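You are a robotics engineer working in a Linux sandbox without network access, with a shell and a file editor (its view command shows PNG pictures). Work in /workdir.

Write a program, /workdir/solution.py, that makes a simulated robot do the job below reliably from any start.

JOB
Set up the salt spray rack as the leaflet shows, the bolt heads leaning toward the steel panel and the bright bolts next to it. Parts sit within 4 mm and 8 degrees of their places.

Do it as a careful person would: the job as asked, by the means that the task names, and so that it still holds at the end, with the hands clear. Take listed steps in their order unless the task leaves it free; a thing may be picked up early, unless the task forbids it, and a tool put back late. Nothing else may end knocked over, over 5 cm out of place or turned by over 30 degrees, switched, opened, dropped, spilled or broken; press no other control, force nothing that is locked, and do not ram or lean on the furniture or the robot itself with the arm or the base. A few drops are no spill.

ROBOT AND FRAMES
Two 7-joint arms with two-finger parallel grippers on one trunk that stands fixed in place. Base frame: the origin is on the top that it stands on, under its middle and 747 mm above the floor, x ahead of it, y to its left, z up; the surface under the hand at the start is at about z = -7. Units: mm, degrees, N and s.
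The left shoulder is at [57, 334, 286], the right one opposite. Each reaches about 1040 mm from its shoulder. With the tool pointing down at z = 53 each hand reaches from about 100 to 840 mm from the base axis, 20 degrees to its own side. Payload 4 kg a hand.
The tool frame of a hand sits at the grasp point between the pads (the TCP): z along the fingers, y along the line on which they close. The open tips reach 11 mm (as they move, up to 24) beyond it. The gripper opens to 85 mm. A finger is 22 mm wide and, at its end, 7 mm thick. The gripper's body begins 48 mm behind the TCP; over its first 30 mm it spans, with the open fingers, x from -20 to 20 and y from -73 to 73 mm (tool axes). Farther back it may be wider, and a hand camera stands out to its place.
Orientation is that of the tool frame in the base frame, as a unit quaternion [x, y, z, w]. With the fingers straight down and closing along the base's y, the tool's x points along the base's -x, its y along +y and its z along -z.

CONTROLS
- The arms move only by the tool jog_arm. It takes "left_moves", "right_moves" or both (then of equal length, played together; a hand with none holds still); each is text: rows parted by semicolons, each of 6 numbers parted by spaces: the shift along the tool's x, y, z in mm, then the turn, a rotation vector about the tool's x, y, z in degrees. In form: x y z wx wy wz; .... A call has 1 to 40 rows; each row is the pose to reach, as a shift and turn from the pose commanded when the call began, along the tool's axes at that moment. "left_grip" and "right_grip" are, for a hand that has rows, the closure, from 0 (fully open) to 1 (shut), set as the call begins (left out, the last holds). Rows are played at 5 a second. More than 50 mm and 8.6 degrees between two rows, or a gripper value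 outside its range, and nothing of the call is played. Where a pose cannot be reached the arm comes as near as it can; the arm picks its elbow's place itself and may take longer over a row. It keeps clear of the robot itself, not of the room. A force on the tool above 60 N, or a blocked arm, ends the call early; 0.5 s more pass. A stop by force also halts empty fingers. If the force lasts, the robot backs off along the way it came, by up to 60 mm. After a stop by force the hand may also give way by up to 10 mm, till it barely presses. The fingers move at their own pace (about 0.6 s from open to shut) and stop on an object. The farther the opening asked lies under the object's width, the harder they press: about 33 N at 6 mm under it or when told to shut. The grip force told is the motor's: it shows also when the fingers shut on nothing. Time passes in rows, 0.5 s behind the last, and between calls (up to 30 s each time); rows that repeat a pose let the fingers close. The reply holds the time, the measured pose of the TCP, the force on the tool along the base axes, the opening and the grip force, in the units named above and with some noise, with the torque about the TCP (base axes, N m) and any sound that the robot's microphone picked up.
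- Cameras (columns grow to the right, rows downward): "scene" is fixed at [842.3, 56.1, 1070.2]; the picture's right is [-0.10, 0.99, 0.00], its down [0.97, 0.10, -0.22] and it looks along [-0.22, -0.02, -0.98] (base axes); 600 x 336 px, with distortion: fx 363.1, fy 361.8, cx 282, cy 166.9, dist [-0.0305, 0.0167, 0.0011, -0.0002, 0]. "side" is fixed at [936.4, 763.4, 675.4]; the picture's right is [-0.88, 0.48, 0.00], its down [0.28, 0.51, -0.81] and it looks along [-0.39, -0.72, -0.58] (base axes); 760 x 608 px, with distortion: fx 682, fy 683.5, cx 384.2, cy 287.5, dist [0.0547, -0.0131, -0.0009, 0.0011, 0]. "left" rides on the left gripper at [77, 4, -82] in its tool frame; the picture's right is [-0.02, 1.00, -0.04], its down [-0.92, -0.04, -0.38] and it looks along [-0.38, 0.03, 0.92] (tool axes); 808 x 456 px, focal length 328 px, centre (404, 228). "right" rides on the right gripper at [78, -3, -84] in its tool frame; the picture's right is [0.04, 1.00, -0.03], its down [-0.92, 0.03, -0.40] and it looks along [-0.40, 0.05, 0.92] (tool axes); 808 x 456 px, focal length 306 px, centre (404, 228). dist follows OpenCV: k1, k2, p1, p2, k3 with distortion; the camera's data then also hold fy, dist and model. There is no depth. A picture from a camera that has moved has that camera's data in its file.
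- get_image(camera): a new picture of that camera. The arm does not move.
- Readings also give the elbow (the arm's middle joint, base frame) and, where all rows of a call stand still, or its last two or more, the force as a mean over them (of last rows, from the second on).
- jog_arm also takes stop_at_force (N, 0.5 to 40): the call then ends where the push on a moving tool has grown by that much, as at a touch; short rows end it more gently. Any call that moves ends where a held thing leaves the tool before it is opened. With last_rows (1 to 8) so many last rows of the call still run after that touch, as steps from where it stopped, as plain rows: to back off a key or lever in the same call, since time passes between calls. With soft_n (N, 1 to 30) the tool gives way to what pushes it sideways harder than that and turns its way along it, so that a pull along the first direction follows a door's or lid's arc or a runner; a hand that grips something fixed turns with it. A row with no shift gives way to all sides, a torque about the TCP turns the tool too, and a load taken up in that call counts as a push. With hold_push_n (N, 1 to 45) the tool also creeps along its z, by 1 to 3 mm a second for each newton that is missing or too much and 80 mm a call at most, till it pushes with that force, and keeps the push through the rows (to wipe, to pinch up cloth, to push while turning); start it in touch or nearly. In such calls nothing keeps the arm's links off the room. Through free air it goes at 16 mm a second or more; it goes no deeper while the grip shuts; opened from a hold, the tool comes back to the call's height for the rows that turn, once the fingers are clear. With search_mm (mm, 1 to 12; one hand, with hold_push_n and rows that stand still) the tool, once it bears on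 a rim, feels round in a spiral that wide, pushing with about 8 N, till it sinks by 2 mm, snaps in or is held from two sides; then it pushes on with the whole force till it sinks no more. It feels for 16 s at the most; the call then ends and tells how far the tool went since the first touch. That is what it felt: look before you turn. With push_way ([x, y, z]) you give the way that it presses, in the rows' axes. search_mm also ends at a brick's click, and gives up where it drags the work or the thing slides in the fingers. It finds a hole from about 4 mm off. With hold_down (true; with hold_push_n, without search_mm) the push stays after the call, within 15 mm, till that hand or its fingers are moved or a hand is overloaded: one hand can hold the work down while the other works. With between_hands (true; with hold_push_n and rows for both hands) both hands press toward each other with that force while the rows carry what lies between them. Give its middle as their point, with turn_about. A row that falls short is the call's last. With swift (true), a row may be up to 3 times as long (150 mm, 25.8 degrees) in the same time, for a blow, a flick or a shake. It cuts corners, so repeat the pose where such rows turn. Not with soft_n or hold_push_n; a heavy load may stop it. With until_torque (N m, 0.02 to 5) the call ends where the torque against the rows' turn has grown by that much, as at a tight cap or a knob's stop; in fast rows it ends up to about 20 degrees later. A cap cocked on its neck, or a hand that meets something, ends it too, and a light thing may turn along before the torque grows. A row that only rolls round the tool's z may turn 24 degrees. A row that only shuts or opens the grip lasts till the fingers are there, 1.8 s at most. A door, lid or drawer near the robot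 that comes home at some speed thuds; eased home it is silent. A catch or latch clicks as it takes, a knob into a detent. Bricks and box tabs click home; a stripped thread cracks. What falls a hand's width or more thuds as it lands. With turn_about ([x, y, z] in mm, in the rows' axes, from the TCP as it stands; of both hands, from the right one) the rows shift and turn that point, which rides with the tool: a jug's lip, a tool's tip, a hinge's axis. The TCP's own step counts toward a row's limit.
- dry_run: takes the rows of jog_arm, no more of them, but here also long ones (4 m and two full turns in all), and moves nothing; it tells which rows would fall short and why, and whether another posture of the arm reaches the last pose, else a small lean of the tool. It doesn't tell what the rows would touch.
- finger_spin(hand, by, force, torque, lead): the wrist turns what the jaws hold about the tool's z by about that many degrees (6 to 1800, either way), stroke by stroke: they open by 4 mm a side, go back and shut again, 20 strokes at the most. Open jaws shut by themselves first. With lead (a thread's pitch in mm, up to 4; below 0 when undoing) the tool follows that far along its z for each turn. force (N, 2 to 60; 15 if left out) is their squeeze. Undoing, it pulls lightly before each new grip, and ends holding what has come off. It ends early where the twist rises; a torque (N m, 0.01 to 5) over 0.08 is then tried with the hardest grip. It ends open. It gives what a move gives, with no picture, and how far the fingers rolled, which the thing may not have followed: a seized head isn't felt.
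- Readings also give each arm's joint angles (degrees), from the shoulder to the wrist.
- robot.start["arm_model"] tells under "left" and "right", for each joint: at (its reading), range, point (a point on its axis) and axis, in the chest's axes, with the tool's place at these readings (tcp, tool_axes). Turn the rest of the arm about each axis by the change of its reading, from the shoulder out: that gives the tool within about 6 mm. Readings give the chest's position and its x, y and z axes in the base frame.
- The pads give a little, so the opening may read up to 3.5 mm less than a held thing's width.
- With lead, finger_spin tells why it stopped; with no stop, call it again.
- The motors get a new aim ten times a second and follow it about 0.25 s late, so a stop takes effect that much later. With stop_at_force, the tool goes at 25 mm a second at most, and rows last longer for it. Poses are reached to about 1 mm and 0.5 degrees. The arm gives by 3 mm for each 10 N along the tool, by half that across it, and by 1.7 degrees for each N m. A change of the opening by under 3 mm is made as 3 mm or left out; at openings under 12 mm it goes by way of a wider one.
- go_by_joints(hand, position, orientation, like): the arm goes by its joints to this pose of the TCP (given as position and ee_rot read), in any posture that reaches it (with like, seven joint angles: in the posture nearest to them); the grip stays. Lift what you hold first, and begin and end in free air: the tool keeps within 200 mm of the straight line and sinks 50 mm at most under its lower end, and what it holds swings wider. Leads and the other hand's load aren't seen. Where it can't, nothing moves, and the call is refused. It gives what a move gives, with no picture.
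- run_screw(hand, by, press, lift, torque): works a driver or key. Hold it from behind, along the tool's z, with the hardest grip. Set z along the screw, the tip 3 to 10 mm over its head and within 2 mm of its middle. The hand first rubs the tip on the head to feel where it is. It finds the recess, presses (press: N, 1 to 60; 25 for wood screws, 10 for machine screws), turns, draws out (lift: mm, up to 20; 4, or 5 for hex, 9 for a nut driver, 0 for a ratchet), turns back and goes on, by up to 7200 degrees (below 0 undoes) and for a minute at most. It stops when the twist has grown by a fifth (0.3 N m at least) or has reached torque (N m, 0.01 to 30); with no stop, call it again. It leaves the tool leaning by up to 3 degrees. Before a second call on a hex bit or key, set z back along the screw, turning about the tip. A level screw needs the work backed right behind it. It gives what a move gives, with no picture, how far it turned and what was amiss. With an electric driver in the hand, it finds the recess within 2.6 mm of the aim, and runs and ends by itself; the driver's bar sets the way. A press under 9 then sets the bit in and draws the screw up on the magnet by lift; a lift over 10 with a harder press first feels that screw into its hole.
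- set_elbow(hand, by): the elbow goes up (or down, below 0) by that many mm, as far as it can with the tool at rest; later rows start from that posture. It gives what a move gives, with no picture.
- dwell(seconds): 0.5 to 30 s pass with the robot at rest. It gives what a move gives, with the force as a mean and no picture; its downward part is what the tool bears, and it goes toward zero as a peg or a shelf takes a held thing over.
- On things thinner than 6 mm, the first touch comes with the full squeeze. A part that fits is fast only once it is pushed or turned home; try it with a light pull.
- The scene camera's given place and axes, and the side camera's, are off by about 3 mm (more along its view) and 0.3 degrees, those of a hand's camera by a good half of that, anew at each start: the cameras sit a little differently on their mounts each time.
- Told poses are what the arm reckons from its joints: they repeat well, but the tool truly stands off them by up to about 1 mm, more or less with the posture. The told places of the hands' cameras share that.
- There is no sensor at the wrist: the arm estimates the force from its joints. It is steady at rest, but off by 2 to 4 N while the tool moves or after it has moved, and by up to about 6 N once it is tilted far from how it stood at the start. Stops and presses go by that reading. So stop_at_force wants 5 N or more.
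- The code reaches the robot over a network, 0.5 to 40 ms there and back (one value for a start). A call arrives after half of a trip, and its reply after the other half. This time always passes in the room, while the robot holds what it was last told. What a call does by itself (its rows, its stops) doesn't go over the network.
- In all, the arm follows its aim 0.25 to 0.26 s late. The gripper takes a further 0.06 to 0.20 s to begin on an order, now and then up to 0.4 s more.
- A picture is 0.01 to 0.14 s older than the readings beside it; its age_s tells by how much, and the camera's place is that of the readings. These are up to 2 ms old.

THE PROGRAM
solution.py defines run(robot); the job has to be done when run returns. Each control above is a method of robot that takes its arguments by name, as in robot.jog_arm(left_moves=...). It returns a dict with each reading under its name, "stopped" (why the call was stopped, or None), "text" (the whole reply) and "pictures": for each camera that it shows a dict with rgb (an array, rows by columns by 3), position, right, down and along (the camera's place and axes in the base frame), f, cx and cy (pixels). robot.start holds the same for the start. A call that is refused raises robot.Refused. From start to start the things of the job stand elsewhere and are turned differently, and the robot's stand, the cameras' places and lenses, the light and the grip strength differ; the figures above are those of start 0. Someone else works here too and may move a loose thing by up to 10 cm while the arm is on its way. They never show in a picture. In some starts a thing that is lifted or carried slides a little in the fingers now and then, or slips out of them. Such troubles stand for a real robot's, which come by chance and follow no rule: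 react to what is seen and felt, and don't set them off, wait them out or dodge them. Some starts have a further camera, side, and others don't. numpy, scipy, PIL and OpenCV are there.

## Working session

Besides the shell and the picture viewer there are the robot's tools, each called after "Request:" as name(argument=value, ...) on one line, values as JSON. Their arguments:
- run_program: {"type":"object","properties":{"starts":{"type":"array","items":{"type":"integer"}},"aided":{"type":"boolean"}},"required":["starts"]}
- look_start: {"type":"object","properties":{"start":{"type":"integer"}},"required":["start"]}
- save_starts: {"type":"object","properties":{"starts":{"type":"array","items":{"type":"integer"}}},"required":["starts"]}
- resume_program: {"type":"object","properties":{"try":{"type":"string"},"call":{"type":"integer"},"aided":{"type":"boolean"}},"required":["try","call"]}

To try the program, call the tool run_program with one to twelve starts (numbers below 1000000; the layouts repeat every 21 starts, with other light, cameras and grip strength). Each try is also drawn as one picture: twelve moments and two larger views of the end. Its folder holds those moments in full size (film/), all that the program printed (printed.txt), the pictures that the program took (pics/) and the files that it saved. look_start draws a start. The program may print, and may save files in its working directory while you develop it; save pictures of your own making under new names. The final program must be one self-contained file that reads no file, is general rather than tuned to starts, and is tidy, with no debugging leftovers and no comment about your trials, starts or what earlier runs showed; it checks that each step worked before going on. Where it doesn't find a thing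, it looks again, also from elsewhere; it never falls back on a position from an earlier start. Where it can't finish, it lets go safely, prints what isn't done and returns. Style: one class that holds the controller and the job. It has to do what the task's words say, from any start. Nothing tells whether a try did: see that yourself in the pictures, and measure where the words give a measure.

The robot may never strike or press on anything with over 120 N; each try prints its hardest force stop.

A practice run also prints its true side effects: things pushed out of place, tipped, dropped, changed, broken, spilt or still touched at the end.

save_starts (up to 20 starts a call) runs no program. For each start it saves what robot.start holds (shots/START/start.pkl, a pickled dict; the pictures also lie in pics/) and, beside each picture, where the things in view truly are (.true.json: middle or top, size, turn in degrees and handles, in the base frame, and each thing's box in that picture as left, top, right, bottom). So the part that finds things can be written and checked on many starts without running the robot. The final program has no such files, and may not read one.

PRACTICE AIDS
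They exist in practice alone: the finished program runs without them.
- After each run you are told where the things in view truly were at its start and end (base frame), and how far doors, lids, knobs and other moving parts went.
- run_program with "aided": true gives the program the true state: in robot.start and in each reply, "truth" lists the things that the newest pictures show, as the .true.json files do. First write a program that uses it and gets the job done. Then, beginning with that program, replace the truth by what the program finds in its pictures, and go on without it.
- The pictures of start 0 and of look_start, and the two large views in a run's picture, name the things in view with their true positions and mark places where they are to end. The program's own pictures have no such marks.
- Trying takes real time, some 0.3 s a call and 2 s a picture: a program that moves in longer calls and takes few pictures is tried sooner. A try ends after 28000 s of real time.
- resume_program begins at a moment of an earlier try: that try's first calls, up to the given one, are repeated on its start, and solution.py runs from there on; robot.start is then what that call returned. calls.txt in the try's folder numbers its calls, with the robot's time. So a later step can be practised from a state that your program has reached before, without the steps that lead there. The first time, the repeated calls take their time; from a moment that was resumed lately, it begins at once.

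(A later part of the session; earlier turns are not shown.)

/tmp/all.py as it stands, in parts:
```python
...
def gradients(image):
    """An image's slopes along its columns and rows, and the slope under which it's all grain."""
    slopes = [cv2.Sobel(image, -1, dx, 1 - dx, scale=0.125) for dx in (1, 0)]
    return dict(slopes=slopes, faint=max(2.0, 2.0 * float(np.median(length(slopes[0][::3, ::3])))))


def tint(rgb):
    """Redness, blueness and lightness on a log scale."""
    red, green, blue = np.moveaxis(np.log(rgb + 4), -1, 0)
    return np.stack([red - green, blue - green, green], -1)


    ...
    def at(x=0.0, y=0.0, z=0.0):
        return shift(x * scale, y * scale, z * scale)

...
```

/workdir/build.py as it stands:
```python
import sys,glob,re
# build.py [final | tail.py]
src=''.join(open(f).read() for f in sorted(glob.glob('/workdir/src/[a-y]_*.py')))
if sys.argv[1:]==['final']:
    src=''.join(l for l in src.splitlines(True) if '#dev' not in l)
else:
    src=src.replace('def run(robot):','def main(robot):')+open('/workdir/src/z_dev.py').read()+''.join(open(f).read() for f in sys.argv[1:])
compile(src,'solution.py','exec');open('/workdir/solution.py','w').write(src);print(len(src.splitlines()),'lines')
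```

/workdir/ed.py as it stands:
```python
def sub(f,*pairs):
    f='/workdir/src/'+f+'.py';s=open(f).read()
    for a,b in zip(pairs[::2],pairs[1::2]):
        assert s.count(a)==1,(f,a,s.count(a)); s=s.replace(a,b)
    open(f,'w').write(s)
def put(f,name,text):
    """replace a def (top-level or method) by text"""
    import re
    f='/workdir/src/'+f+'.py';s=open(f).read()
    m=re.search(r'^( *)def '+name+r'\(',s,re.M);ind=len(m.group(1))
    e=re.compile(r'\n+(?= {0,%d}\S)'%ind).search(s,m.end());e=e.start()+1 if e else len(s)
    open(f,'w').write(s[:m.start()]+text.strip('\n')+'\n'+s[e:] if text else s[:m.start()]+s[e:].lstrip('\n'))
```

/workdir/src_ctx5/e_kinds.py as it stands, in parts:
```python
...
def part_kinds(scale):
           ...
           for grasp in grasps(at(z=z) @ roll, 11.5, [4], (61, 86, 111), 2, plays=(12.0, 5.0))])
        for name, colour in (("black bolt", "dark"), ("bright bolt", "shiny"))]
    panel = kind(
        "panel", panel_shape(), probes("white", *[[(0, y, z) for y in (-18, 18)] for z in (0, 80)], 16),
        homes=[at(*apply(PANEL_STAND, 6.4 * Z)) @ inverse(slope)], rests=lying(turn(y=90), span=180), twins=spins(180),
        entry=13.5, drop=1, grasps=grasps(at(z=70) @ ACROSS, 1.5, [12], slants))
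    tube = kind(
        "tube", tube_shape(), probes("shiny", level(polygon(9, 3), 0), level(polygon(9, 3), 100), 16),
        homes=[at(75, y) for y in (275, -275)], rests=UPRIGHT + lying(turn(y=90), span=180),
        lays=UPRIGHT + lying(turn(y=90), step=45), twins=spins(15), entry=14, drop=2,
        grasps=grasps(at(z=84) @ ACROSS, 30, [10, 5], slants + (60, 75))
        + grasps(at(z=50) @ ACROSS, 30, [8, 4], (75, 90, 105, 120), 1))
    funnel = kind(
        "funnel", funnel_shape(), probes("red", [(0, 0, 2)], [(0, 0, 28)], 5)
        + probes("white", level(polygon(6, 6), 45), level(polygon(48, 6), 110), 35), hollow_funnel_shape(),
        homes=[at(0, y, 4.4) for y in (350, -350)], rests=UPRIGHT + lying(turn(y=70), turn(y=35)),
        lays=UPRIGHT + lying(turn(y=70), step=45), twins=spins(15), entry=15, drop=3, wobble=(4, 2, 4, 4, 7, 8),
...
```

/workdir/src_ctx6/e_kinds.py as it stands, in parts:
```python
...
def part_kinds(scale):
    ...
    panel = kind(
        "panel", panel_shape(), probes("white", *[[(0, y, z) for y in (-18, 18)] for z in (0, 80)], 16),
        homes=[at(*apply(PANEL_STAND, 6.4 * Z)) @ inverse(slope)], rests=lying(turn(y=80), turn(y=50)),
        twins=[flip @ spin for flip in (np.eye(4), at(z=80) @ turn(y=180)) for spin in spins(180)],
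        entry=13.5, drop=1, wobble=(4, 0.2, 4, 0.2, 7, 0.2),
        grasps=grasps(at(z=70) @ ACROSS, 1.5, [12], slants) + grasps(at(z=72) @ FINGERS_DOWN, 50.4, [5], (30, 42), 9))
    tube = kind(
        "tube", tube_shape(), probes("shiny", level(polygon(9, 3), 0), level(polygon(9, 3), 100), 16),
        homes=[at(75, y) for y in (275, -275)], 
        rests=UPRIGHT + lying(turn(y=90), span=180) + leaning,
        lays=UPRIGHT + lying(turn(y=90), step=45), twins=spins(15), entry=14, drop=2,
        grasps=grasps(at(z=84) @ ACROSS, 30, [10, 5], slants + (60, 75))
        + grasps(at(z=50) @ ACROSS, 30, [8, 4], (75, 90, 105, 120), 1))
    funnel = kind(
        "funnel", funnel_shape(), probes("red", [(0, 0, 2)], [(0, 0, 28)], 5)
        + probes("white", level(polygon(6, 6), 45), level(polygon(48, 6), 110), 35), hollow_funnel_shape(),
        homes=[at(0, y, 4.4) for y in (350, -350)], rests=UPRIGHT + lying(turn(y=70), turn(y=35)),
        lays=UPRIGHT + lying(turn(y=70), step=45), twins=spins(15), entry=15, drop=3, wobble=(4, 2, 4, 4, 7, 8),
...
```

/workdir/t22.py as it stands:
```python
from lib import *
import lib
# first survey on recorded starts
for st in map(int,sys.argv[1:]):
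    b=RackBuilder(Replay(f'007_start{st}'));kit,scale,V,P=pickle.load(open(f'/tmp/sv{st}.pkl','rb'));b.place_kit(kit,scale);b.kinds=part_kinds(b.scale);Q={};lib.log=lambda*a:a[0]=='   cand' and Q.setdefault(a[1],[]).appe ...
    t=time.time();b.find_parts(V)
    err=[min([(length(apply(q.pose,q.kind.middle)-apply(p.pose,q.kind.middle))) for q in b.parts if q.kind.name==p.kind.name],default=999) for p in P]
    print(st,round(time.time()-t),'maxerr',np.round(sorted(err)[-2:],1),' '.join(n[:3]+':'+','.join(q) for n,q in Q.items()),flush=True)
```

```bash
cd /workdir && cat src/d_vision.py; cat lib.py
```

```text
# ---------------------------------------------------------------- fitting shapes to pictures

def gradients(image):
    """An image's slopes along its columns and rows, and the slope under which it's all grain."""
    slopes = [cv2.Sobel(image, -1, dx, 1 - dx, scale=0.125) for dx in (1, 0)]
    return dict(slopes=slopes, faint=max(2.0, 2.0 * float(np.median(length(slopes[0][::3, ::3])))))


def tint(rgb):
    """Redness, blueness and lightness on a log scale."""
    red, green, blue = np.moveaxis(np.log(rgb + 4), -1, 0)
    return np.stack([red - green, blue - green, green], -1)


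def make_view(picture):
    """A picture as a pinhole camera; share is how much of a shape's outline can be expected to show."""
    rgb = np.ascontiguousarray(picture["rgb"], dtype=np.uint8)
    focal, centre = picture["f"], np.array([picture["cx"], picture["cy"]]) - 0.5
    if "dist" in picture:
        lens = np.array([[focal, 0, centre[0]], [0, picture.get("fy", focal), centre[1]], [0, 0, 1]])
        ideal = lens.copy()
        ideal[1, 1] = focal
        rgb = cv2.undistort(rgb, lens, np.asarray(picture["dist"], float), None, ideal)
    pose = shift(*picture["position"])
    pose[:3, :3] = Rotation.from_matrix(np.c_[picture["right"], picture["down"], picture["along"]]).as_matrix()
    smooth = cv2.GaussianBlur(rgb.astype(np.float32), (0, 0), 0.8)
    hues = cv2.GaussianBlur(tint(smooth) * np.float32([200, 150, 30]), (0, 0), 0.5)
    clear = np.zeros(rgb.shape[:2], np.uint8)
    clear[4:-4, 4:-4] = 1
    return Record(rgb=smooth, pose=pose, focal=focal, centre=centre, clear=clear, share=1.0, hues=gradients(hues),
                  **gradients(smooth))


def project(view, points):
    local = apply(inverse(view.pose), points)
    return local[..., :2] / np.maximum(local[..., 2:], 1.0) * view.focal + view.centre


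def sample(image, pixels):
    """Values of an image at any array of pixel places; zero outside it."""
    flat = np.reshape(pixels, (-1, 2)).astype(np.float32)
    padded = np.vstack([flat, np.zeros((1024 - len(flat) % 1024, 2), np.float32)]).reshape(-1, 1024, 2)
    values = cv2.remap(image, np.clip(padded, -9, 9999), None, cv2.INTER_LINEAR)
    return values.reshape(-1, *image.shape[2:])[:len(flat)].reshape(*pixels.shape[:-1], *image.shape[2:])


def silhouette(view, bodies, grow=0):
    """Mask of the pixels that bodies cover."""
    mask = np.zeros(view.clear.shape, np.uint8)
    for shape, pose in bodies:
        for solid in shape.solids:
            local = apply(inverse(view.pose) @ pose, solid)
            ahead, behind = local[local[:, 2] > 5], local[local[:, 2] <= 5]
            if len(ahead):
                spans = behind[:, None] - ahead
                cut = np.vstack([ahead, (ahead + spans * (5 - ahead[:, 2:]) / spans[..., 2:]).reshape(-1, 3)])
                pixels = (cut[:, :2] / cut[:, 2:] * view.focal + view.centre).clip(-3e4, 3e4)
                cv2.fillConvexPoly(mask, cv2.convexHull(np.round(pixels).astype(np.int32)), 1)
    return cv2.dilate(mask, np.ones((2 * grow + 1,) * 2, np.uint8)) > 0


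def visible_edges(view, bodies, others=()):
    """Edge points of bodies, and their directions, that nothing hides in a view."""
    eye, rows = view.pose[:3, 3], []
    for shape, pose in bodies:
        points, directions = contour(shape, apply(inverse(pose), eye))
        rows.append(np.c_[apply(pose, points), directions @ pose[:3, :3].T])
    points, directions = np.split(np.vstack(rows), 2, axis=1)
    keep = sample(view.clear, project(view, points)) > 0
    keep &= np.abs(np.sum(unit(points - eye) * directions, axis=1)) < 0.985
    for group in (bodies, others):
        if keep.any():
            keep[keep] = ~hidden(points[keep], eye, group)
    return points[keep], directions[keep]


def edge_offsets(view, points, directions, reach):
    """For each model edge point: its normal in the picture and how far along it the picture's edge lies."""
    pixels = project(view, points)
    along = unit(project(view, points + 0.1 * directions) - pixels)
    normal = np.c_[-along[:, 1], along[:, 0]]
    steps = np.arange(-np.ceil(reach) - 1, np.ceil(reach) + 1.5)
    places = pixels[:, None] + steps[:, None] * normal[:, None]
    places = places + np.reshape([-1.0, 1.0], (2, 1, 1, 1)) * along[:, None]
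    gx, gy = (sample(slope, places).mean(axis=0) for slope in view.slopes)
    across = length(gx * normal[:, None, :1] + gy * normal[:, None, 1:])
    lengthwise = length(gx * along[:, None, :1] + gy * along[:, None, 1:])
    before, here, after = across[:, :-2], across[:, 1:-1], across[:, 2:]
    peak = (here >= before) & (here > after) & (here > view.faint) & (lengthwise[:, 1:-1] < 0.5 * here)
    offsets = steps[1:-1] + np.clip(0.5 * (before - after) / np.minimum(before + after - 2 * here, -1e-6), -0.5, 0.5)
    merit = peak * np.sqrt(np.minimum(here, 40)) * np.exp(-(offsets / reach) ** 2)
    best = np.arange(len(points)), merit.argmax(axis=1)
    return normal, offsets[best], np.where(peak[best], here[best], 0)


def edge_pulls(view, points, directions, reach):
    """For each edge point: pixels that it moves for each mm, pixels that it is off, and its weight."""
    normal, offsets, strength = edge_offsets(view, points, directions, reach)
    local = apply(inverse(view.pose), points)
    rates = np.c_[normal, -np.sum(normal * local[:, :2], axis=1) / local[:, 2]] * view.focal / local[:, 2:]
    return rates @ view.pose[:3, :3].T, offsets, np.minimum(strength / 12, 1)


def levers(points, rates, pivot):
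    """Pixels that each edge point moves for a shift along, and a turn about, the axes of a pivot."""
    rates = rates @ pivot[:3, :3]
    return np.c_[rates, np.radians(np.cross(apply(inverse(pivot), points), rates))]


def robust_step(rows, offsets, weights, slack, gone, softness, locked=0.0):
    """Least squares step that discounts outliers and is drawn back by the way gone so far."""
    stiffness = np.diag(np.asarray(slack, float) ** -2) + np.outer(locked, locked)
    step = np.zeros(len(gone))
    for scale in (2.0, 1.4, 1.0, 1.0):
        trust = weights / (1 + ((offsets - rows @ step) / (scale * softness)) ** 2) ** 2
        information = rows.T @ (rows * trust[:, None]) + stiffness
        step = np.linalg.solve(information, rows.T @ (trust * offsets) - stiffness @ gone)
    return step


def fit(bodies, pivot, slack, views, others=(), reaches=(6, 4, 3, 2, 2), start=(0,) * 6, locked=0.0):
    """The motion that lays the edges of bodies on those in the pictures.

    In the pivot's axes: slack is the doubt, start the first guess and locked a way that they shouldn't go.
    """
    gone = to_pose(start)
    for count, reach in enumerate(reaches):
        here = pivot @ gone
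        if count % 2 == 0:
            carried = [(shape, here @ inverse(pivot) @ pose) for shape, pose in bodies]
            edges, back = [visible_edges(view, carried, others) for view in views], inverse(here)
        parts = []
        for view, (points, directions) in zip(views, edges):
            points = apply(here @ back, points)
            rates, offsets, weights = edge_pulls(view, points, directions @ (here @ back)[:3, :3].T, reach)
            parts.append((levers(points, rates, here), offsets, weights))
        step = robust_step(*map(np.concatenate, zip(*parts)), slack, to_step(gone), reach / 2, locked)
        gone = gone @ to_pose(step)
    hits = np.array([np.sum((w > 0) & (np.abs(o - r @ step) < 1.0)) for r, o, w in parts])
    counts = np.array([view.share * len(points) for view, (points, _) in zip(views, edges)])
    motion = pivot @ gone @ inverse(pivot)
    return Record(motion=motion, pose=motion @ bodies[0][1], step=to_step(gone), hits=hits, counts=counts,
                  match=hits.sum() / (counts.sum() + 5))


def fit_slide(bodies, view, others):
    """Fits bodies that may have slid over the table, starting ever farther off till they match."""
    pose, tries = bodies[0][1], []
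    steps = [0, 7, -7, *range(18, 100, 12), *range(-18, -100, -12)]
    for start in sorted(product(steps, steps), key=length):
        tries.append(fit(bodies, pose, (15, 15, 0.5, 0.05, 0.05, 2), [view], others, (9, 7, 5, 3, 2, 2),
                         (*start, 0, 0, 0, 0)))
        best = max(tries, key=lambda each: each.match * (each.counts[0] > 100))
        if len(tries) >= 9 and best.match > 0.5:
            break
    return altered(best, motion=pose @ to_pose(best.step * (1, 1, 0, 0, 0, 1)) @ inverse(pose))


def fit_mount(mount, width, views):
    """Where a camera truly sits on its hand, from the open pads in its pictures."""
    views = [altered(view, pose=mount, clear=np.ones_like(view.clear)) for view in views]
    marks, slack = pad_marks(width), (3, 3, 3, 0.03, 0.03, 0.03)
    tries = [fit([(marks, shift(*offset))], np.eye(4), slack, views, reaches=(5, 3, 2, 2))
             for offset in [(0, 0, 0), *product((-2, 2), repeat=3)]]
    return inverse(max(tries, key=lambda found: found.match).pose) @ mount


def adjust(kit, scale, mounts, views, reaches):
    """Fits the kit's pose and size, the cameras' mounts and the arms' small errors to all pictures at once."""
    names = sorted({view.camera for view in views})
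    slack = [20] * 3 + [0.5, 0.5, 5] + [0.05]
    for name in names:
        slack += [0.2] * 3 + [0.25] * 3 if name in HANDS else [4] * 3 + [0.35] * 3
    first = len(slack)
    slack += ([0.55] * 3 + [0.04] * 3) * len(views)
    gone, model = np.zeros(len(slack)), union(ground_shape(), base_shape(), holders_shape())
    for reach in reaches:
        parts, bodies = [], [(finish(model, scale), kit)]
        for k, view in enumerate(views):
            points, directions = visible_edges(view, bodies)
            rates, offsets, weights = edge_pulls(view, points, directions, reach)
            rows = np.zeros((len(points), len(slack)))
            rows[:, :6] = levers(points, rates, kit)
            rows[:, 6] = np.sum(rates * (points - kit[:3, 3]), axis=1)
            for column in (7 + 6 * names.index(view.camera), first + 6 * k):
                rows[:, column:column + 6] = -levers(points, rates, view.carrier)
            parts.append((rows, offsets, 0.3 * weights))
        step = robust_step(*map(np.concatenate, zip(*parts)), slack, gone, reach / 2)
        gone[7:] += step[7:]
        kit, scale = kit @ to_pose(step[:6]), scale * (1 + step[6])
        for name, change in zip(names, step[7:first].reshape(-1, 6)):
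            mounts[name] = to_pose(change) @ mounts[name]
        for view, change in zip(views, step[first:].reshape(-1, 6)):
            view.carrier = view.carrier @ to_pose(change)
            view.pose = view.carrier @ mounts[view.camera]
    return kit, scale


def find_mat(views):
    """The kit's rough pose, from the green mat around the grey base."""
    pitch, size = 6.0, 181
    floor = np.stack(np.meshgrid(np.arange(-400, 1300, pitch), np.arange(-900, 900, pitch), [0], indexing="ij"), -1)
    floor, votes = floor[:, :, 0], 0
    for view in views:
        red, green, blue = np.moveaxis(np.log(view.rgb + 8), 2, 0)
        is_mat = (green - red > 0.13) & (green - blue > 0)
        votes = votes + sample(((2.0 * is_mat - 1) * view.clear).astype(np.float32), project(view, floor))
    votes, best = np.tanh(votes), (-np.inf, None)
    for yaw in range(0, 360, 2):
        pattern = np.zeros((size, size), np.float32)
        for outline, value in ((rectangle(-110, 250, -450, 450), -1), (MAT, 1), (BASE, -1)):
            corners = apply(turn(z=yaw), level(outline, 0))[:, 1::-1] * USUAL_SCALE / pitch + size // 2
            cv2.fillConvexPoly(pattern, np.round(corners * 16).astype(np.int32), value, shift=4)
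        scores = cv2.matchTemplate(votes, pattern, cv2.TM_CCORR) / np.abs(pattern).sum()
        i, j = np.unravel_index(scores.argmax(), scores.shape)
        if scores[i, j] > best[0]:
            best = scores[i, j], shift(*floor[i + size // 2, j + size // 2]) @ turn(z=yaw)
    return best[1]
import pickle,json,os,sys,glob,time
os.environ.setdefault('OMP_NUM_THREADS','1')
_s=''.join(open(_f).read() for _f in sorted(glob.glob('/workdir/src/[a-y]_*.py')));open('/tmp/all.py','w').write(_s);exec(compile(_s,'/tmp/all.py','exec'))
from mont import mont
import tr
np.set_printoptions(suppress=True,precision=2,linewidth=200)
def log(*a): print(*a)
def draw(view,items,box=None,k=3,others=(),pad=12):
    im=np.ascontiguousarray(getattr(view,'raw',view.rgb)[...,::-1]).astype(np.uint8)
    if box is None:
        P=np.vstack([project(view,apply(p,s.corners)) for s,p in items]);box=np.r_[np.maximum(P.min(0)-pad,0),np.minimum(P.max(0)+pad,im.shape[1::-1])].astype(int)
    if isinstance(box,int): box=(0,0,im.shape[1],im.shape[0])
    x0,y0,x1,y1=box
    if x1-x0<5 or y1-y0<5: return np.zeros((5,5,3),np.uint8)
    if k>20: k=k/max(x1-x0,y1-y0)
    im=cv2.resize(im[y0:y1,x0:x1],None,fx=k,fy=k,interpolation=cv2.INTER_CUBIC)
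    if items:
      for u in project(view,visible_edges(view,items,others)[0]):
        cv2.circle(im,tuple((((u-[x0,y0]+.5)*k-.5)*16).astype(int).tolist()),16,(255,0,255),-1,cv2.LINE_AA,4)
    return im
def truekit(st):
    T=tr.truth(st);o,ex,ey,L=tr.frame(T);s=L/430;a=np.degrees(np.arctan2(ex[1],ex[0]))
    return shift(o[0],o[1],o[2]-47*s)@turn(z=a)@shift(x=5*s),s
REPLAY=True
exec(compile(open('/workdir/src/z_dev.py').read(),'z_dev','exec'))
class End(Exception): pass
class Replay:
    """feeds the recorded replies of a run"""
    class Refused(Exception): pass
    def __init__(s,run,upto=10**9):
        s.dir=glob.glob(f'/workdir/runs/{run}')[0];s.tape=pickle.load(open(s.dir+'/tape.pkl','rb'));s.count=0;s.extra=None;s.upto=upto;s.files=sorted(glob.glob(s.dir+'/pics/*.png'),key=lambda f:int(os.path.basename(f).split('_')[0]))[len(s.tape[0][2]['pictures']):];s.file=dict(zip([i for i,t in enumerate(s.tape) if i and t[2] and t[2]['pictures']],s.files));s.start=s.reply(0);s.number=int(s.dir.split('start')[-1].split('_')[0])
    def reply(s,n):
        o=dict(s.tape[n][2]);o['pictures']={c:dict(p,rgb=cv2.imread(s.file[n] if n else f'{s.dir}/pics/000_{c}.png')[...,::-1]) for c,p in o['pictures'].items()};return o
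    def __getattr__(s,name):
        def call(**k):
            s.count+=1
            if s.count>=min(len(s.tape),s.upto+1) or s.tape[s.count][0]!=name: raise End(f'{s.count} {name}')
            return s.reply(s.count)
        return call
def runviews(run,only=None):
    """the hand views of a run with the model at that time"""
    r=Replay(run);out=[];K=None
    for d in pickle.load(open(r.dir+'/views.pkl','rb')):
        if only is not None and not (only(d) if callable(only) else d['number'] in only): continue
        p=r.reply(d['number'])['pictures'][d['camera']];v=make_view(p);v.raw=p['rgb'];vars(v).update(d);v.clear=cv2.imdecode(d['clear'],0)
        if K is None or K[0]!=v.scale: K=v.scale,part_kinds(v.scale),[finish(x,v.scale) for x in (ground_shape(),base_shape(),holders_shape())]
        v.kinds=K[1];v.base=d.get('base',np.eye(4));v.anchors=[(x,v.kit@m) for x,m in zip(K[2],(np.eye(4),v.base,np.eye(4)))];v.bodies=v.anchors+[(K[1][n].shape,p) for n,p,s in v.parts];out.append(v)
    return out
def drawhits(v,items,others=(),size=500,pad=12):
    P=np.vstack([project(v,apply(p,s.corners)) for s,p in items]);x0,y0,x1,y1=box=np.r_[np.maximum(P.min(0)-pad,0),np.minimum(P.max(0)+pad,v.clear.shape[::-1])].astype(int)
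    im=draw(v,[],box,size);k=size/max(x1-x0,y1-y0)
    pts,d=visible_edges(v,items,others);_,o,s=edge_offsets(v,pts,d,2)
    for u,ok in zip(project(v,pts),(s>0)&(abs(o)<1)):
        cv2.circle(im,tuple((((u-[x0,y0]+.5)*k-.5)*16).astype(int).tolist()),24,(0,200,0) if ok else (255,0,255),-1,cv2.LINE_AA,4)
    return im

def builder(run,v):
    """a builder that knows what was known at a view"""
    b=RackBuilder(Replay(run));b.base_on_kit=v.base;b.place_kit(v.kit,v.scale);b.kinds=v.kinds
    b.parts=[Record(kind=b.kinds[n],pose=p,seat=s,failures=[],mouth_known=False) for n,p,s in v.parts];return b

def at_state(run,n=None):
    """a builder at a checkpoint, with today's kinds"""
    r=Replay(run);b=RackBuilder(r);N=sorted(int(f.split('state')[-1][:-4]) for f in glob.glob(r.dir+'/state*.pkl'))
    if n is None: return N
    n=min(N,key=lambda m:abs(m-n))
    S=pickle.load(open(f'{r.dir}/state{n}.pkl','rb'));vars(b).update(S);b.place_kit(b.kit,b.scale);b.kinds=part_kinds(b.scale)
    for t in r.tape[:n+1]: b.state.update(t[2] or {})
    for p in b.parts: p.kind=b.kinds[p.kind.name];p.failures=[]
    return b
```

```bash
cd /workdir && python3 - <<'E'
from ed import *
sub('e_kinds',"homes=[at(75, y) for y in (275, -275)], \n        rests","homes=[at(75, y) for y in (275, -275)], rests")
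s=open('t22.py').read()
s=s.replace("    t=time.time();b.find","    for v in V: v.share=1.0;v.hues=gradients(cv2.GaussianBlur(tint(v.rgb) * np.float32([200, 150, 30]), (0, 0), 0.5))\n    t=time.time();b.find")
open('t22.py','w').write(s)
E
(python3 t22.py 0 10 13 > /tmp/a.txt 2>&1 & python3 t22.py 2 15 18 20 > /tmp/b.txt 2>&1; wait); cat /tmp/a.txt /tmp/b.txt
```

```text
0 11 maxerr [1.2 1.3] lea:80 pla:74,71 pan:60 fun:71,83 bar:83,80 tub:62,67 bla:65,78,67 bri:64,53,63
10 23 maxerr [1.2 1.3] lea:62 pla:70,67 pan:65 fun:76,76 bar:77,80 tub:62,64 bla:63,68,73 bri:61,61,49,28-,61,61,49,61,61,49,52
13 9 maxerr [1.4 3. ] lea:75 pla:71,74 pan:62 fun:69,82 bar:84,86 tub:61,54 bla:60,69,74 bri:56,56,60
2 9 maxerr [1.8 3. ] lea:75 pla:73,76 pan:72 fun:79,71 bar:84,84 tub:70,65 bla:64,63,68 bri:56,59,58
15 10 maxerr [1.5 5.3] lea:78 pla:75,71 pan:53 fun:77,74,69 bar:84,86 tub:68,72 bla:71,68,66 bri:60,59,52
18 10 maxerr [1.9 2.2] lea:71 pla:78,75 pan:58 fun:81,86 bar:82,85 tub:76,76 bla:63,65,69 bri:60,54,58
20 21 maxerr [1.7 2. ] lea:80 pla:75,74 pan:60 fun:80,66 bar:86,82 tub:62,68 bla:64,71,70 bri:57,53,49,30-,58,53,48,34-,48,33-
```

```bash
cd /workdir && python3 build.py
```

```text
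1959 lines
```

Request:
run_program(starts=[52,53,54,55,57,58,61,62,65,66])

```text
start 52: the program did not end by itself; ended at 108 s after 52 calls; force stops 0; side effects: spray cheek1 is still touched; picture: runs/018_start52/film.png
truly, at the start (base frame, mm): notched side plate middle [434.0, -133.0, 51.0], turned 93.0 degrees; sloping specimen bar middle [655.0, -9.0, 9.0], turned 93.0 degrees; bright specimen bolt middle [519.0, 317.0, 31.0], turned -53.0 degrees; bright specimen bolt middle [507.0, 416.0, 31.0], turned 168.0 degrees; bright specimen bolt middle [600.0, -171.0, 31.0], turned 101.0 degrees; fog measuring tube middle [540.0, -143.0, 54.0], turned -117.0 degrees; fog funnel middle [420.0, -286.0, 57.0], turned -28.0 degrees; notched side plate middle [415.0, 276.0, 51.0], turned 93.0 degrees; sloping specimen bar middle [581.0, 188.0, 22.0], turned 93.0 degrees; black specimen bolt middle [582.0, -226.0, 34.0], turned -31.0 degrees; black specimen bolt middle [606.0, 409.0, 31.0], turned 110.0 degrees; black specimen bolt middle [566.0, -317.0, 31.0], turned 130.0 degrees; fog measuring tube middle [273.0, 379.0, 13.0], turned -88.0 degrees; fog funnel middle [421.0, 455.0, 57.0], turned -14.0 degrees; steel reference panel middle [511.0, 271.0, 48.0], turned 93.0 degrees; spray rack base middle [447.0, 72.0, 26.0], turned 93.0 degrees
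truly, at the end (base frame, mm): notched side plate middle [434.0, -133.0, 51.0], turned 93.0 degrees; sloping specimen bar middle [655.0, -9.0, 9.0], turned 93.0 degrees; bright specimen bolt middle [519.0, 317.0, 31.0], turned -53.0 degrees; bright specimen bolt middle [507.0, 416.0, 31.0], turned 168.0 degrees; bright specimen bolt middle [600.0, -171.0, 31.0], turned 101.0 degrees; fog measuring tube middle [540.0, -143.0, 54.0], turned -117.0 degrees; fog funnel middle [420.0, -286.0, 57.0], turned -28.0 degrees; notched side plate middle [425.0, 152.0, 90.0], turned 93.0 degrees; sloping specimen bar middle [581.0, 188.0, 22.0], turned 93.0 degrees; black specimen bolt middle [582.0, -226.0, 34.0], turned -31.0 degrees; black specimen bolt middle [606.0, 409.0, 31.0], turned 110.0 degrees; black specimen bolt middle [566.0, -317.0, 31.0], turned 130.0 degrees; fog measuring tube middle [273.0, 379.0, 13.0], turned -88.0 degrees; fog funnel middle [421.0, 455.0, 57.0], turned -14.0 degrees; steel reference panel middle [511.0, 271.0, 48.0], turned 93.0 degrees; spray rack base middle [447.0, 72.0, 26.0], turned 93.0 degrees

start 53: the program ran to its end; ended at 762 s after 369 calls; force stops 0; side effects: none; picture: runs/018_start53/film.png
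truly, at the start (base frame, mm): notched side plate middle [461.0, -147.0, 48.0], turned 85.0 degrees; sloping specimen bar middle [673.0, -52.0, 11.0], turned -139.0 degrees; bright specimen bolt middle [671.0, 402.0, 29.0], turned 98.0 degrees; bright specimen bolt middle [700.0, 416.0, 29.0], turned -147.0 degrees; bright specimen bolt middle [596.0, -218.0, 31.0], turned 107.0 degrees; fog measuring tube middle [555.0, -181.0, 51.0], turned 148.0 degrees; fog funnel middle [384.0, -307.0, 54.0], turned 145.0 degrees; notched side plate middle [496.0, 256.0, 48.0], turned 85.0 degrees; sloping specimen bar middle [647.0, 148.0, 20.0], turned 85.0 degrees; black specimen bolt middle [641.0, 302.0, 31.0], turned 82.0 degrees; black specimen bolt middle [593.0, -258.0, 31.0], turned 170.0 degrees; black specimen bolt middle [561.0, -299.0, 29.0], turned 152.0 degrees; fog measuring tube middle [568.0, 434.0, 51.0], turned 149.0 degrees; fog funnel middle [473.0, 396.0, 54.0], turned 156.0 degrees; steel reference panel middle [590.0, 238.0, 45.0], turned 85.0 degrees; spray rack base middle [501.0, 52.0, 23.0], turned 85.0 degrees
truly, at the end (base frame, mm): notched side plate middle [476.0, -26.0, 49.0], turned 85.0 degrees; sloping specimen bar middle [510.0, 52.0, 82.0], turned 85.0 degrees; bright specimen bolt middle [507.0, 52.0, 71.0], turned 85.0 degrees; bright specimen bolt middle [503.0, 7.0, 71.0], turned -95.0 degrees; bright specimen bolt middle [511.0, 97.0, 71.0], turned 27.0 degrees; fog measuring tube middle [473.0, -65.0, 55.0], turned -39.0 degrees; fog funnel middle [473.0, -65.0, 137.0], turned 139.0 degrees; notched side plate middle [490.0, 134.0, 49.0], turned 85.0 degrees; sloping specimen bar middle [455.0, 56.0, 82.0], turned 85.0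 degrees; black specimen bolt middle [456.0, 101.0, 71.0], turned 143.0 degrees; black specimen bolt middle [452.0, 56.0, 71.0], turned -95.0 degrees; black specimen bolt middle [448.0, 12.0, 71.0], turned -153.0 degrees; fog measuring tube middle [493.0, 173.0, 55.0], turned 130.0 degrees; fog funnel middle [493.0, 172.0, 137.0], turned 113.0 degrees; steel reference panel middle [556.0, 49.0, 62.0], turned 85.0 degrees; orange cloth middle [368.0, 636.0, 14.0], its own corners [[267.0, 564.0, 17.0], [321.0, 650.0, 0.0], [462.0, 659.0, -3.0], [334.0, 597.0, 38.0]], 23% lying open

start 54: the program ran to its end; ended at 798 s after 274 calls; force stops 0; side effects: none; picture: runs/018_start54/film.png
truly, at the start (base frame, mm): notched side plate middle [544.0, -260.0, 43.0], turned 130.0 degrees; sloping specimen bar middle [649.0, -26.0, 0.0], turned 130.0 degrees; bright specimen bolt middle [700.0, -260.0, 23.0], turned 128.0 degrees; bright specimen bolt middle [328.0, 206.0, 26.0], turned -14.0 degrees; bright specimen bolt middle [714.0, -185.0, 23.0], turned -121.0 degrees; fog measuring tube middle [616.0, -177.0, 45.0], turned 137.0 degrees; fog funnel middle [656.0, -326.0, 48.0], turned -24.0 degrees; notched side plate middle [286.0, 42.0, 43.0], turned 130.0 degrees; sloping specimen bar middle [465.0, 74.0, 15.0], turned 130.0 degrees; black specimen bolt middle [354.0, 176.0, 26.0], turned 1.0 degrees; black specimen bolt middle [756.0, -324.0, 23.0], turned 125.0 degrees; black specimen bolt middle [253.0, 246.0, 23.0], turned 84.0 degrees; fog measuring tube middle [160.0, 288.0, 38.0], turned 159.0 degrees; fog funnel middle [160.0, 144.0, 48.0], turned -104.0 degrees; steel reference panel middle [363.0, 96.0, 40.0], turned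 130.0 degrees; salt spray kit board middle [467.0, -64.0, 7.0], turned 130.0 degrees
truly, at the end (base frame, mm): notched side plate middle [469.0, -166.0, 44.0], turned 131.0 degrees; sloping specimen bar middle [397.0, -123.0, 76.0], turned 130.0 degrees; bright specimen bolt middle [700.0, -260.0, 23.0], turned 128.0 degrees; bright specimen bolt middle [328.0, 206.0, 26.0], turned -14.0 degrees; bright specimen bolt middle [714.0, -185.0, 23.0], turned -121.0 degrees; fog measuring tube middle [616.0, -177.0, 45.0], turned 137.0 degrees; fog funnel middle [656.0, -326.0, 48.0], turned -24.0 degrees; notched side plate middle [367.0, -46.0, 44.0], turned 131.0 degrees; sloping specimen bar middle [462.0, 67.0, 15.0], turned 127.0 degrees; black specimen bolt middle [354.0, 176.0, 26.0], turned 1.0 degrees; black specimen bolt middle [756.0, -324.0, 23.0], turned 125.0 degrees; black specimen bolt middle [253.0, 246.0, 23.0], turned 84.0 degrees; fog measuring tube middle [160.0, 288.0, 38.0], turned 159.0 degrees; fog funnel middle [160.0, 144.0, 48.0], turned -104.0 degrees; steel reference panel middle [363.0, 96.0, 40.0], turned 130.0 degrees; salt spray rack leaflet middle [254.0, -270.0, 124.0], turned 130.0 degrees
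Not in the rack: bar, black bolt, black bolt, black bolt, bright bolt, bright bolt, bright bolt, panel, tube, tube, funnel, funnel

start 55: the program ran to its end; ended at 934 s after 416 calls; force stops 0; side effects: none; picture: runs/018_start55/film.png
truly, at the start (base frame, mm): notched side plate middle [605.0, -217.0, 44.0], turned 135.0 degrees; sloping specimen bar middle [656.0, -15.0, 12.0], turned -58.0 degrees; bright specimen bolt middle [783.0, -236.0, 24.0], turned -19.0 degrees; bright specimen bolt middle [329.0, 223.0, 24.0], turned 158.0 degrees; bright specimen bolt middle [373.0, 277.0, 24.0], turned -87.0 degrees; fog measuring tube middle [700.0, -204.0, 47.0], turned 145.0 degrees; fog funnel middle [654.0, -387.0, 42.0], turned 112.0 degrees; notched side plate middle [316.0, 74.0, 44.0], turned 135.0 degrees; sloping specimen bar middle [489.0, 113.0, 16.0], turned 134.0 degrees; black specimen bolt middle [778.0, -187.0, 27.0], turned -7.0 degrees; black specimen bolt middle [790.0, -135.0, 24.0], turned 75.0 degrees; black specimen bolt middle [397.0, 283.0, 24.0], turned 134.0 degrees; fog measuring tube middle [256.0, 370.0, 6.0], turned 46.0 degrees; fog funnel middle [132.0, 90.0, 20.0], turned -5.0 degrees; steel reference panel middle [391.0, 135.0, 41.0], turned 135.0 degrees; salt spray rack leaflet middle [292.0, -244.0, 124.0], turned 128.0 degrees
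truly, at the end (base frame, mm): notched side plate middle [521.0, -126.0, 45.0], turned 135.0 degrees; sloping specimen bar middle [484.0, -48.0, 79.0], turned 135.0 degrees; bright specimen bolt middle [514.0, -83.0, 68.0], turned 11.0 degrees; bright specimen bolt middle [449.0, -18.0, 68.0], turned -167.0 degrees; bright specimen bolt middle [482.0, -51.0, 68.0], turned -45.0 degrees; fog measuring tube middle [378.0, 18.0, 51.0], turned 147.0 degrees; fog funnel middle [549.0, -154.0, 134.0], turned 129.0 degrees; notched side plate middle [406.0, -11.0, 45.0], turned 135.0 degrees; sloping specimen bar middle [443.0, -88.0, 79.0], turned 135.0 degrees; black specimen bolt middle [473.0, -122.0, 68.0], turned 11.0 degrees; black specimen bolt middle [441.0, -90.0, 68.0], turned 79.0 degrees; black specimen bolt middle [409.0, -58.0, 68.0], turned -167.0 degrees; fog measuring tube middle [549.0, -154.0, 51.0], turned 149.0 degrees; fog funnel middle [378.0, 18.0, 134.0], turned -11.0 degrees; steel reference panel middle [517.0, -16.0, 59.0], turned -45.0 degrees; salt spray rack leaflet middle [292.0, -244.0, 124.0], turned 128.0 degrees

start 57: the program ran to its end; ended at 670 s after 335 calls; force stops 0; side effects: none; picture: runs/018_start57/film.png
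truly, at the start (base frame, mm): notched side plate middle [216.0, -117.0, 50.0], turned 49.0 degrees; sloping specimen bar middle [401.0, -231.0, 11.0], turned 46.0 degrees; bright specimen bolt middle [218.0, -294.0, 31.0], turned -178.0 degrees; bright specimen bolt middle [242.0, -271.0, 31.0], turned 49.0 degrees; bright specimen bolt middle [646.0, 170.0, 33.0], turned -16.0 degrees; fog measuring tube middle [194.0, -201.0, 53.0], turned -80.0 degrees; fog funnel middle [70.0, -155.0, 48.0], turned 70.0 degrees; notched side plate middle [476.0, 187.0, 50.0], turned 49.0 degrees; sloping specimen bar middle [536.0, 13.0, 22.0], turned -131.0 degrees; black specimen bolt middle [594.0, 149.0, 31.0], turned -7.0 degrees; black specimen bolt middle [286.0, -219.0, 31.0], turned 96.0 degrees; black specimen bolt middle [733.0, 215.0, 31.0], turned 133.0 degrees; fog measuring tube middle [613.0, 372.0, 45.0], turned -46.0 degrees; fog funnel middle [561.0, 279.0, 59.0], turned -62.0 degrees; steel reference panel middle [542.0, 119.0, 47.0], turned 49.0 degrees; salt spray rack leaflet middle [236.0, 256.0, 131.0], turned 54.0 degrees
truly, at the end (base frame, mm): notched side plate middle [297.0, -28.0, 51.0], turned 49.0 degrees; sloping specimen bar middle [370.0, 15.0, 83.0], turned 49.0 degrees; bright specimen bolt middle [339.0, -17.0, 73.0], turned -131.0 degrees; bright specimen bolt middle [368.0, 17.0, 73.0], turned -9.0 degrees; bright specimen bolt middle [397.0, 51.0, 73.0], turned 49.0 degrees; fog measuring tube middle [272.0, -58.0, 56.0], turned -78.0 degrees; fog funnel middle [273.0, -58.0, 137.0], turned 109.0 degrees; notched side plate middle [401.0, 92.0, 51.0], turned 49.0 degrees; sloping specimen bar middle [328.0, 51.0, 83.0], turned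 50.0 degrees; black specimen bolt middle [355.0, 87.0, 73.0], turned -9.0 degrees; black specimen bolt middle [326.0, 53.0, 73.0], turned 172.0 degrees; black specimen bolt middle [297.0, 19.0, 73.0], turned 107.0 degrees; fog measuring tube middle [426.0, 122.0, 56.0], turned -81.0 degrees; fog funnel middle [426.0, 122.0, 137.0], turned -94.0 degrees; steel reference panel middle [405.0, -15.0, 64.0], turned 49.0 degrees; orange cloth middle [594.0, 572.0, 16.0], its own corners [[470.0, 573.0, 19.0], [564.0, 611.0, 2.0], [685.0, 536.0, 0.0], [545.0, 560.0, 40.0]], 23% lying open

start 58: the program ran to its end; ended at 838 s after 354 calls; force stops 0; side effects: none; picture: runs/018_start58/film.png
truly, at the start (base frame, mm): notched side plate middle [626.0, -220.0, 48.0], turned 137.0 degrees; sloping specimen bar middle [665.0, -39.0, 20.0], turned -43.0 degrees; bright specimen bolt middle [353.0, 223.0, 31.0], turned -51.0 degrees; bright specimen bolt middle [381.0, 258.0, 29.0], turned 160.0 degrees; bright specimen bolt middle [765.0, -114.0, 29.0], turned -62.0 degrees; fog measuring tube middle [691.0, -261.0, 51.0], turned -18.0 degrees; fog funnel middle [763.0, -334.0, 54.0], turned 102.0 degrees; notched side plate middle [330.0, 53.0, 48.0], turned 137.0 degrees; sloping specimen bar middle [498.0, 100.0, 20.0], turned -41.0 degrees; black specimen bolt middle [793.0, -183.0, 31.0], turned 152.0 degrees; black specimen bolt middle [822.0, -210.0, 31.0], turned -68.0 degrees; black specimen bolt middle [277.0, 304.0, 21.0], turned -164.0 degrees; fog measuring tube middle [242.0, 217.0, 51.0], turned 90.0 degrees; fog funnel middle [146.0, 181.0, 46.0], turned -146.0 degrees; steel reference panel middle [401.0, 116.0, 45.0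], turned 137.0 degrees; salt spray rack leaflet middle [416.0, -325.0, 129.0], turned 138.0 degrees
truly, at the end (base frame, mm): notched side plate middle [540.0, -134.0, 49.0], turned 137.0 degrees; sloping specimen bar middle [500.0, -59.0, 82.0], turned 137.0 degrees; bright specimen bolt middle [465.0, -31.0, 71.0], turned 15.0 degrees; bright specimen bolt middle [498.0, -61.0, 71.0], turned -164.0 degrees; bright specimen bolt middle [531.0, -92.0, 71.0], turned -43.0 degrees; fog measuring tube middle [569.0, -161.0, 55.0], turned -31.0 degrees; fog funnel middle [570.0, -161.0, 136.0], turned 115.0 degrees; notched side plate middle [423.0, -26.0, 49.0], turned 137.0 degrees; sloping specimen bar middle [463.0, -100.0, 82.0], turned 137.0 degrees; black specimen bolt middle [428.0, -72.0, 71.0], turned -168.0 degrees; black specimen bolt middle [461.0, -102.0, 71.0], turned -44.0 degrees; black specimen bolt middle [494.0, -133.0, 71.0], turned -101.0 degrees; fog measuring tube middle [394.0, 0.0, 55.0], turned 74.0 degrees; fog funnel middle [394.0, 1.0, 136.0], turned 125.0 degrees; steel reference panel middle [531.0, -26.0, 62.0], turned -43.0 degrees; salt spray rack leaflet middle [416.0, -325.0, 129.0], turned 138.0 degrees

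start 61: the simulator could not run this start; take another

start 62: the program ran to its end; ended at 908 s after 440 calls; force stops 0; side effects: none; picture: runs/018_start62/film.png
truly, at the start (base frame, mm): notched side plate middle [573.0, -191.0, 49.0], turned 133.0 degrees; sloping specimen bar middle [661.0, 56.0, 8.0], turned -21.0 degrees; bright specimen bolt middle [780.0, -194.0, 31.0], turned -44.0 degrees; bright specimen bolt middle [719.0, -67.0, 28.0], turned 118.0 degrees; bright specimen bolt middle [318.0, 293.0, 31.0], turned 28.0 degrees; fog measuring tube middle [650.0, -148.0, 52.0], turned -48.0 degrees; fog funnel middle [637.0, -321.0, 55.0], turned -31.0 degrees; notched side plate middle [282.0, 116.0, 49.0], turned 133.0 degrees; sloping specimen bar middle [471.0, 160.0, 19.0], turned 133.0 degrees; black specimen bolt middle [404.0, 320.0, 21.0], turned 134.0 degrees; black specimen bolt middle [751.0, -164.0, 31.0], turned -100.0 degrees; black specimen bolt middle [273.0, 378.0, 28.0], turned 52.0 degrees; fog measuring tube middle [334.0, 348.0, 52.0], turned 90.0 degrees; fog funnel middle [99.0, 219.0, 28.0], turned 87.0 degrees; steel reference panel middle [361.0, 177.0, 46.0], turned 133.0 degrees; salt spray kit board middle [481.0, 14.0, 11.0], turned 133.0 degrees
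truly, at the end (base frame, mm): notched side plate middle [489.0, -95.0, 50.0], turned 133.0 degrees; sloping specimen bar middle [452.0, -14.0, 84.0], turned 134.0 degrees; bright specimen bolt middle [483.0, -51.0, 73.0], turned 11.0 degrees; bright specimen bolt middle [450.0, -17.0, 73.0], turned -169.0 degrees; bright specimen bolt middle [417.0, 18.0, 73.0], turned 10.0 degrees; fog measuring tube middle [516.0, -124.0, 56.0], turned -51.0 degrees; fog funnel middle [517.0, -125.0, 141.0], turned 45.0 degrees; notched side plate middle [373.0, 27.0, 50.0], turned 134.0 degrees; sloping specimen bar middle [409.0, -54.0, 84.0], turned 134.0 degrees; black specimen bolt middle [374.0, -22.0, 73.0], turned -169.0 degrees; black specimen bolt middle [407.0, -56.0, 73.0], turned -45.0 degrees; black specimen bolt middle [439.0, -90.0, 73.0], turned 135.0 degrees; fog measuring tube middle [345.0, 57.0, 56.0], turned 72.0 degrees; fog funnel middle [345.0, 57.0, 141.0], turned 52.0 degrees; steel reference panel middle [486.0, 19.0, 64.0], turned -47.0 degrees; salt spray rack leaflet middle [241.0, -209.0, 127.0], turned 127.0 degrees

start 65: the program ran to its end; ended at 810 s after 379 calls; force stops 0; side effects: none; picture: runs/018_start65/film.png
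truly, at the start (base frame, mm): notched side plate middle [574.0, -191.0, 51.0], turned 142.0 degrees; sloping specimen bar middle [600.0, -8.0, 23.0], turned 142.0 degrees; bright specimen bolt middle [246.0, 304.0, 32.0], turned 93.0 degrees; bright specimen bolt middle [739.0, -142.0, 34.0], turned -29.0 degrees; bright specimen bolt middle [699.0, -140.0, 32.0], turned -127.0 degrees; fog measuring tube middle [642.0, -135.0, 54.0], turned -26.0 degrees; fog funnel middle [615.0, -395.0, 27.0], turned -7.0 degrees; notched side plate middle [259.0, 59.0, 51.0], turned 142.0 degrees; sloping specimen bar middle [429.0, 117.0, 23.0], turned -42.0 degrees; black specimen bolt middle [300.0, 206.0, 34.0], turned 142.0 degrees; black specimen bolt middle [770.0, -138.0, 32.0], turned -93.0 degrees; black specimen bolt middle [178.0, 305.0, 24.0], turned -141.0 degrees; fog measuring tube middle [183.0, 228.0, 54.0], turned 94.0 degrees; fog funnel middle [112.0, 125.0, 57.0], turned 50.0 degrees; steel reference panel middle [325.0, 127.0, 48.0], turned 142.0 degrees; salt spray rack leaflet middle [263.0, -268.0, 132.0], turned 137.0 degrees
truly, at the end (base frame, mm): notched side plate middle [482.0, -112.0, 52.0], turned 142.0 degrees; sloping specimen bar middle [437.0, -41.0, 85.0], turned 142.0 degrees; bright specimen bolt middle [470.0, -71.0, 74.0], turned 141.0 degrees; bright specimen bolt middle [435.0, -43.0, 74.0], turned 17.0 degrees; bright specimen bolt middle [400.0, -15.0, 74.0], turned -38.0 degrees; fog measuring tube middle [513.0, -136.0, 58.0], turned -32.0 degrees; fog funnel middle [513.0, -136.0, 139.0], turned -61.0 degrees; notched side plate middle [357.0, -13.0, 52.0], turned 142.0 degrees; sloping specimen bar middle [402.0,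 -84.0, 85.0], turned 142.0 degrees; black specimen bolt middle [365.0, -59.0, 74.0], turned -161.0 degrees; black specimen bolt middle [400.0, -87.0, 74.0], turned -38.0 degrees; black specimen bolt middle [436.0, -115.0, 74.0], turned -162.0 degrees; fog measuring tube middle [327.0, 12.0, 58.0], turned 61.0 degrees; fog funnel middle [327.0, 12.0, 139.0], turned -34.0 degrees; steel reference panel middle [465.0, -5.0, 65.0], turned -38.0 degrees; salt spray rack leaflet middle [263.0, -268.0, 132.0], turned 137.0 degrees

start 66: the program ran to its end; ended at 939 s after 452 calls; force stops 0; side effects: none; picture: runs/018_start66/film.png
truly, at the start (base frame, mm): notched side plate middle [456.0, -118.0, 48.0], turned 92.0 degrees; sloping specimen bar middle [628.0, -16.0, 20.0], turned -85.0 degrees; bright specimen bolt middle [582.0, -256.0, 29.0], turned -7.0 degrees; bright specimen bolt middle [607.0, 403.0, 29.0], turned 11.0 degrees; bright specimen bolt middle [569.0, -160.0, 29.0], turned -175.0 degrees; fog measuring tube middle [534.0, -173.0, 51.0], turned 78.0 degrees; fog funnel middle [415.0, -241.0, 54.0], turned -90.0 degrees; notched side plate middle [444.0, 292.0, 48.0], turned 92.0 degrees; sloping specimen bar middle [598.0, 208.0, 18.0], turned -79.0 degrees; black specimen bolt middle [585.0, 356.0, 32.0], turned -67.0 degrees; black specimen bolt middle [667.0, 388.0, 21.0], turned -129.0 degrees; black specimen bolt middle [602.0, -214.0, 32.0], turned 123.0 degrees; fog measuring tube middle [375.0, 464.0, 51.0], turned 168.0 degrees; fog funnel middle [441.0, 522.0, 47.0], turned -170.0 degrees; steel reference panel middle [541.0, 285.0, 46.0], turned 92.0 degrees; salt spray rack leaflet middle [198.0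, 45.0, 129.0], turned 103.0 degrees
truly, at the end (base frame, mm): notched side plate middle [457.0, 5.0, 49.0], turned 92.0 degrees; sloping specimen bar middle [483.0, 88.0, 83.0], turned 92.0 degrees; bright specimen bolt middle [481.0, 42.0, 72.0], turned 38.0 degrees; bright specimen bolt middle [479.0, 134.0, 72.0], turned 92.0 degrees; bright specimen bolt middle [480.0, 88.0, 72.0], turned 94.0 degrees; fog measuring tube middle [458.0, -34.0, 55.0], turned 146.0 degrees; fog funnel middle [458.0, -34.0, 138.0], turned -37.0 degrees; notched side plate middle [453.0, 168.0, 49.0], turned 92.0 degrees; sloping specimen bar middle [427.0, 86.0, 83.0], turned 92.0 degrees; black specimen bolt middle [422.0, 132.0, 72.0], turned 35.0 degrees; black specimen bolt middle [425.0, 40.0, 72.0], turned -30.0 degrees; black specimen bolt middle [424.0, 86.0, 72.0], turned 149.0 degrees; fog measuring tube middle [452.0, 208.0, 55.0], turned 45.0 degrees; fog funnel middle [451.0, 208.0, 138.0], turned 125.0 degrees; steel reference panel middle [529.0, 89.0, 63.0], turned 92.0 degrees; orange cloth middle [274.0, 651.0, 13.0], its own corners [[182.0, 568.0, 16.0], [226.0, 660.0, -1.0], [365.0, 685.0, -3.0], [245.0, 609.0, 38.0]], 23% lying open
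```

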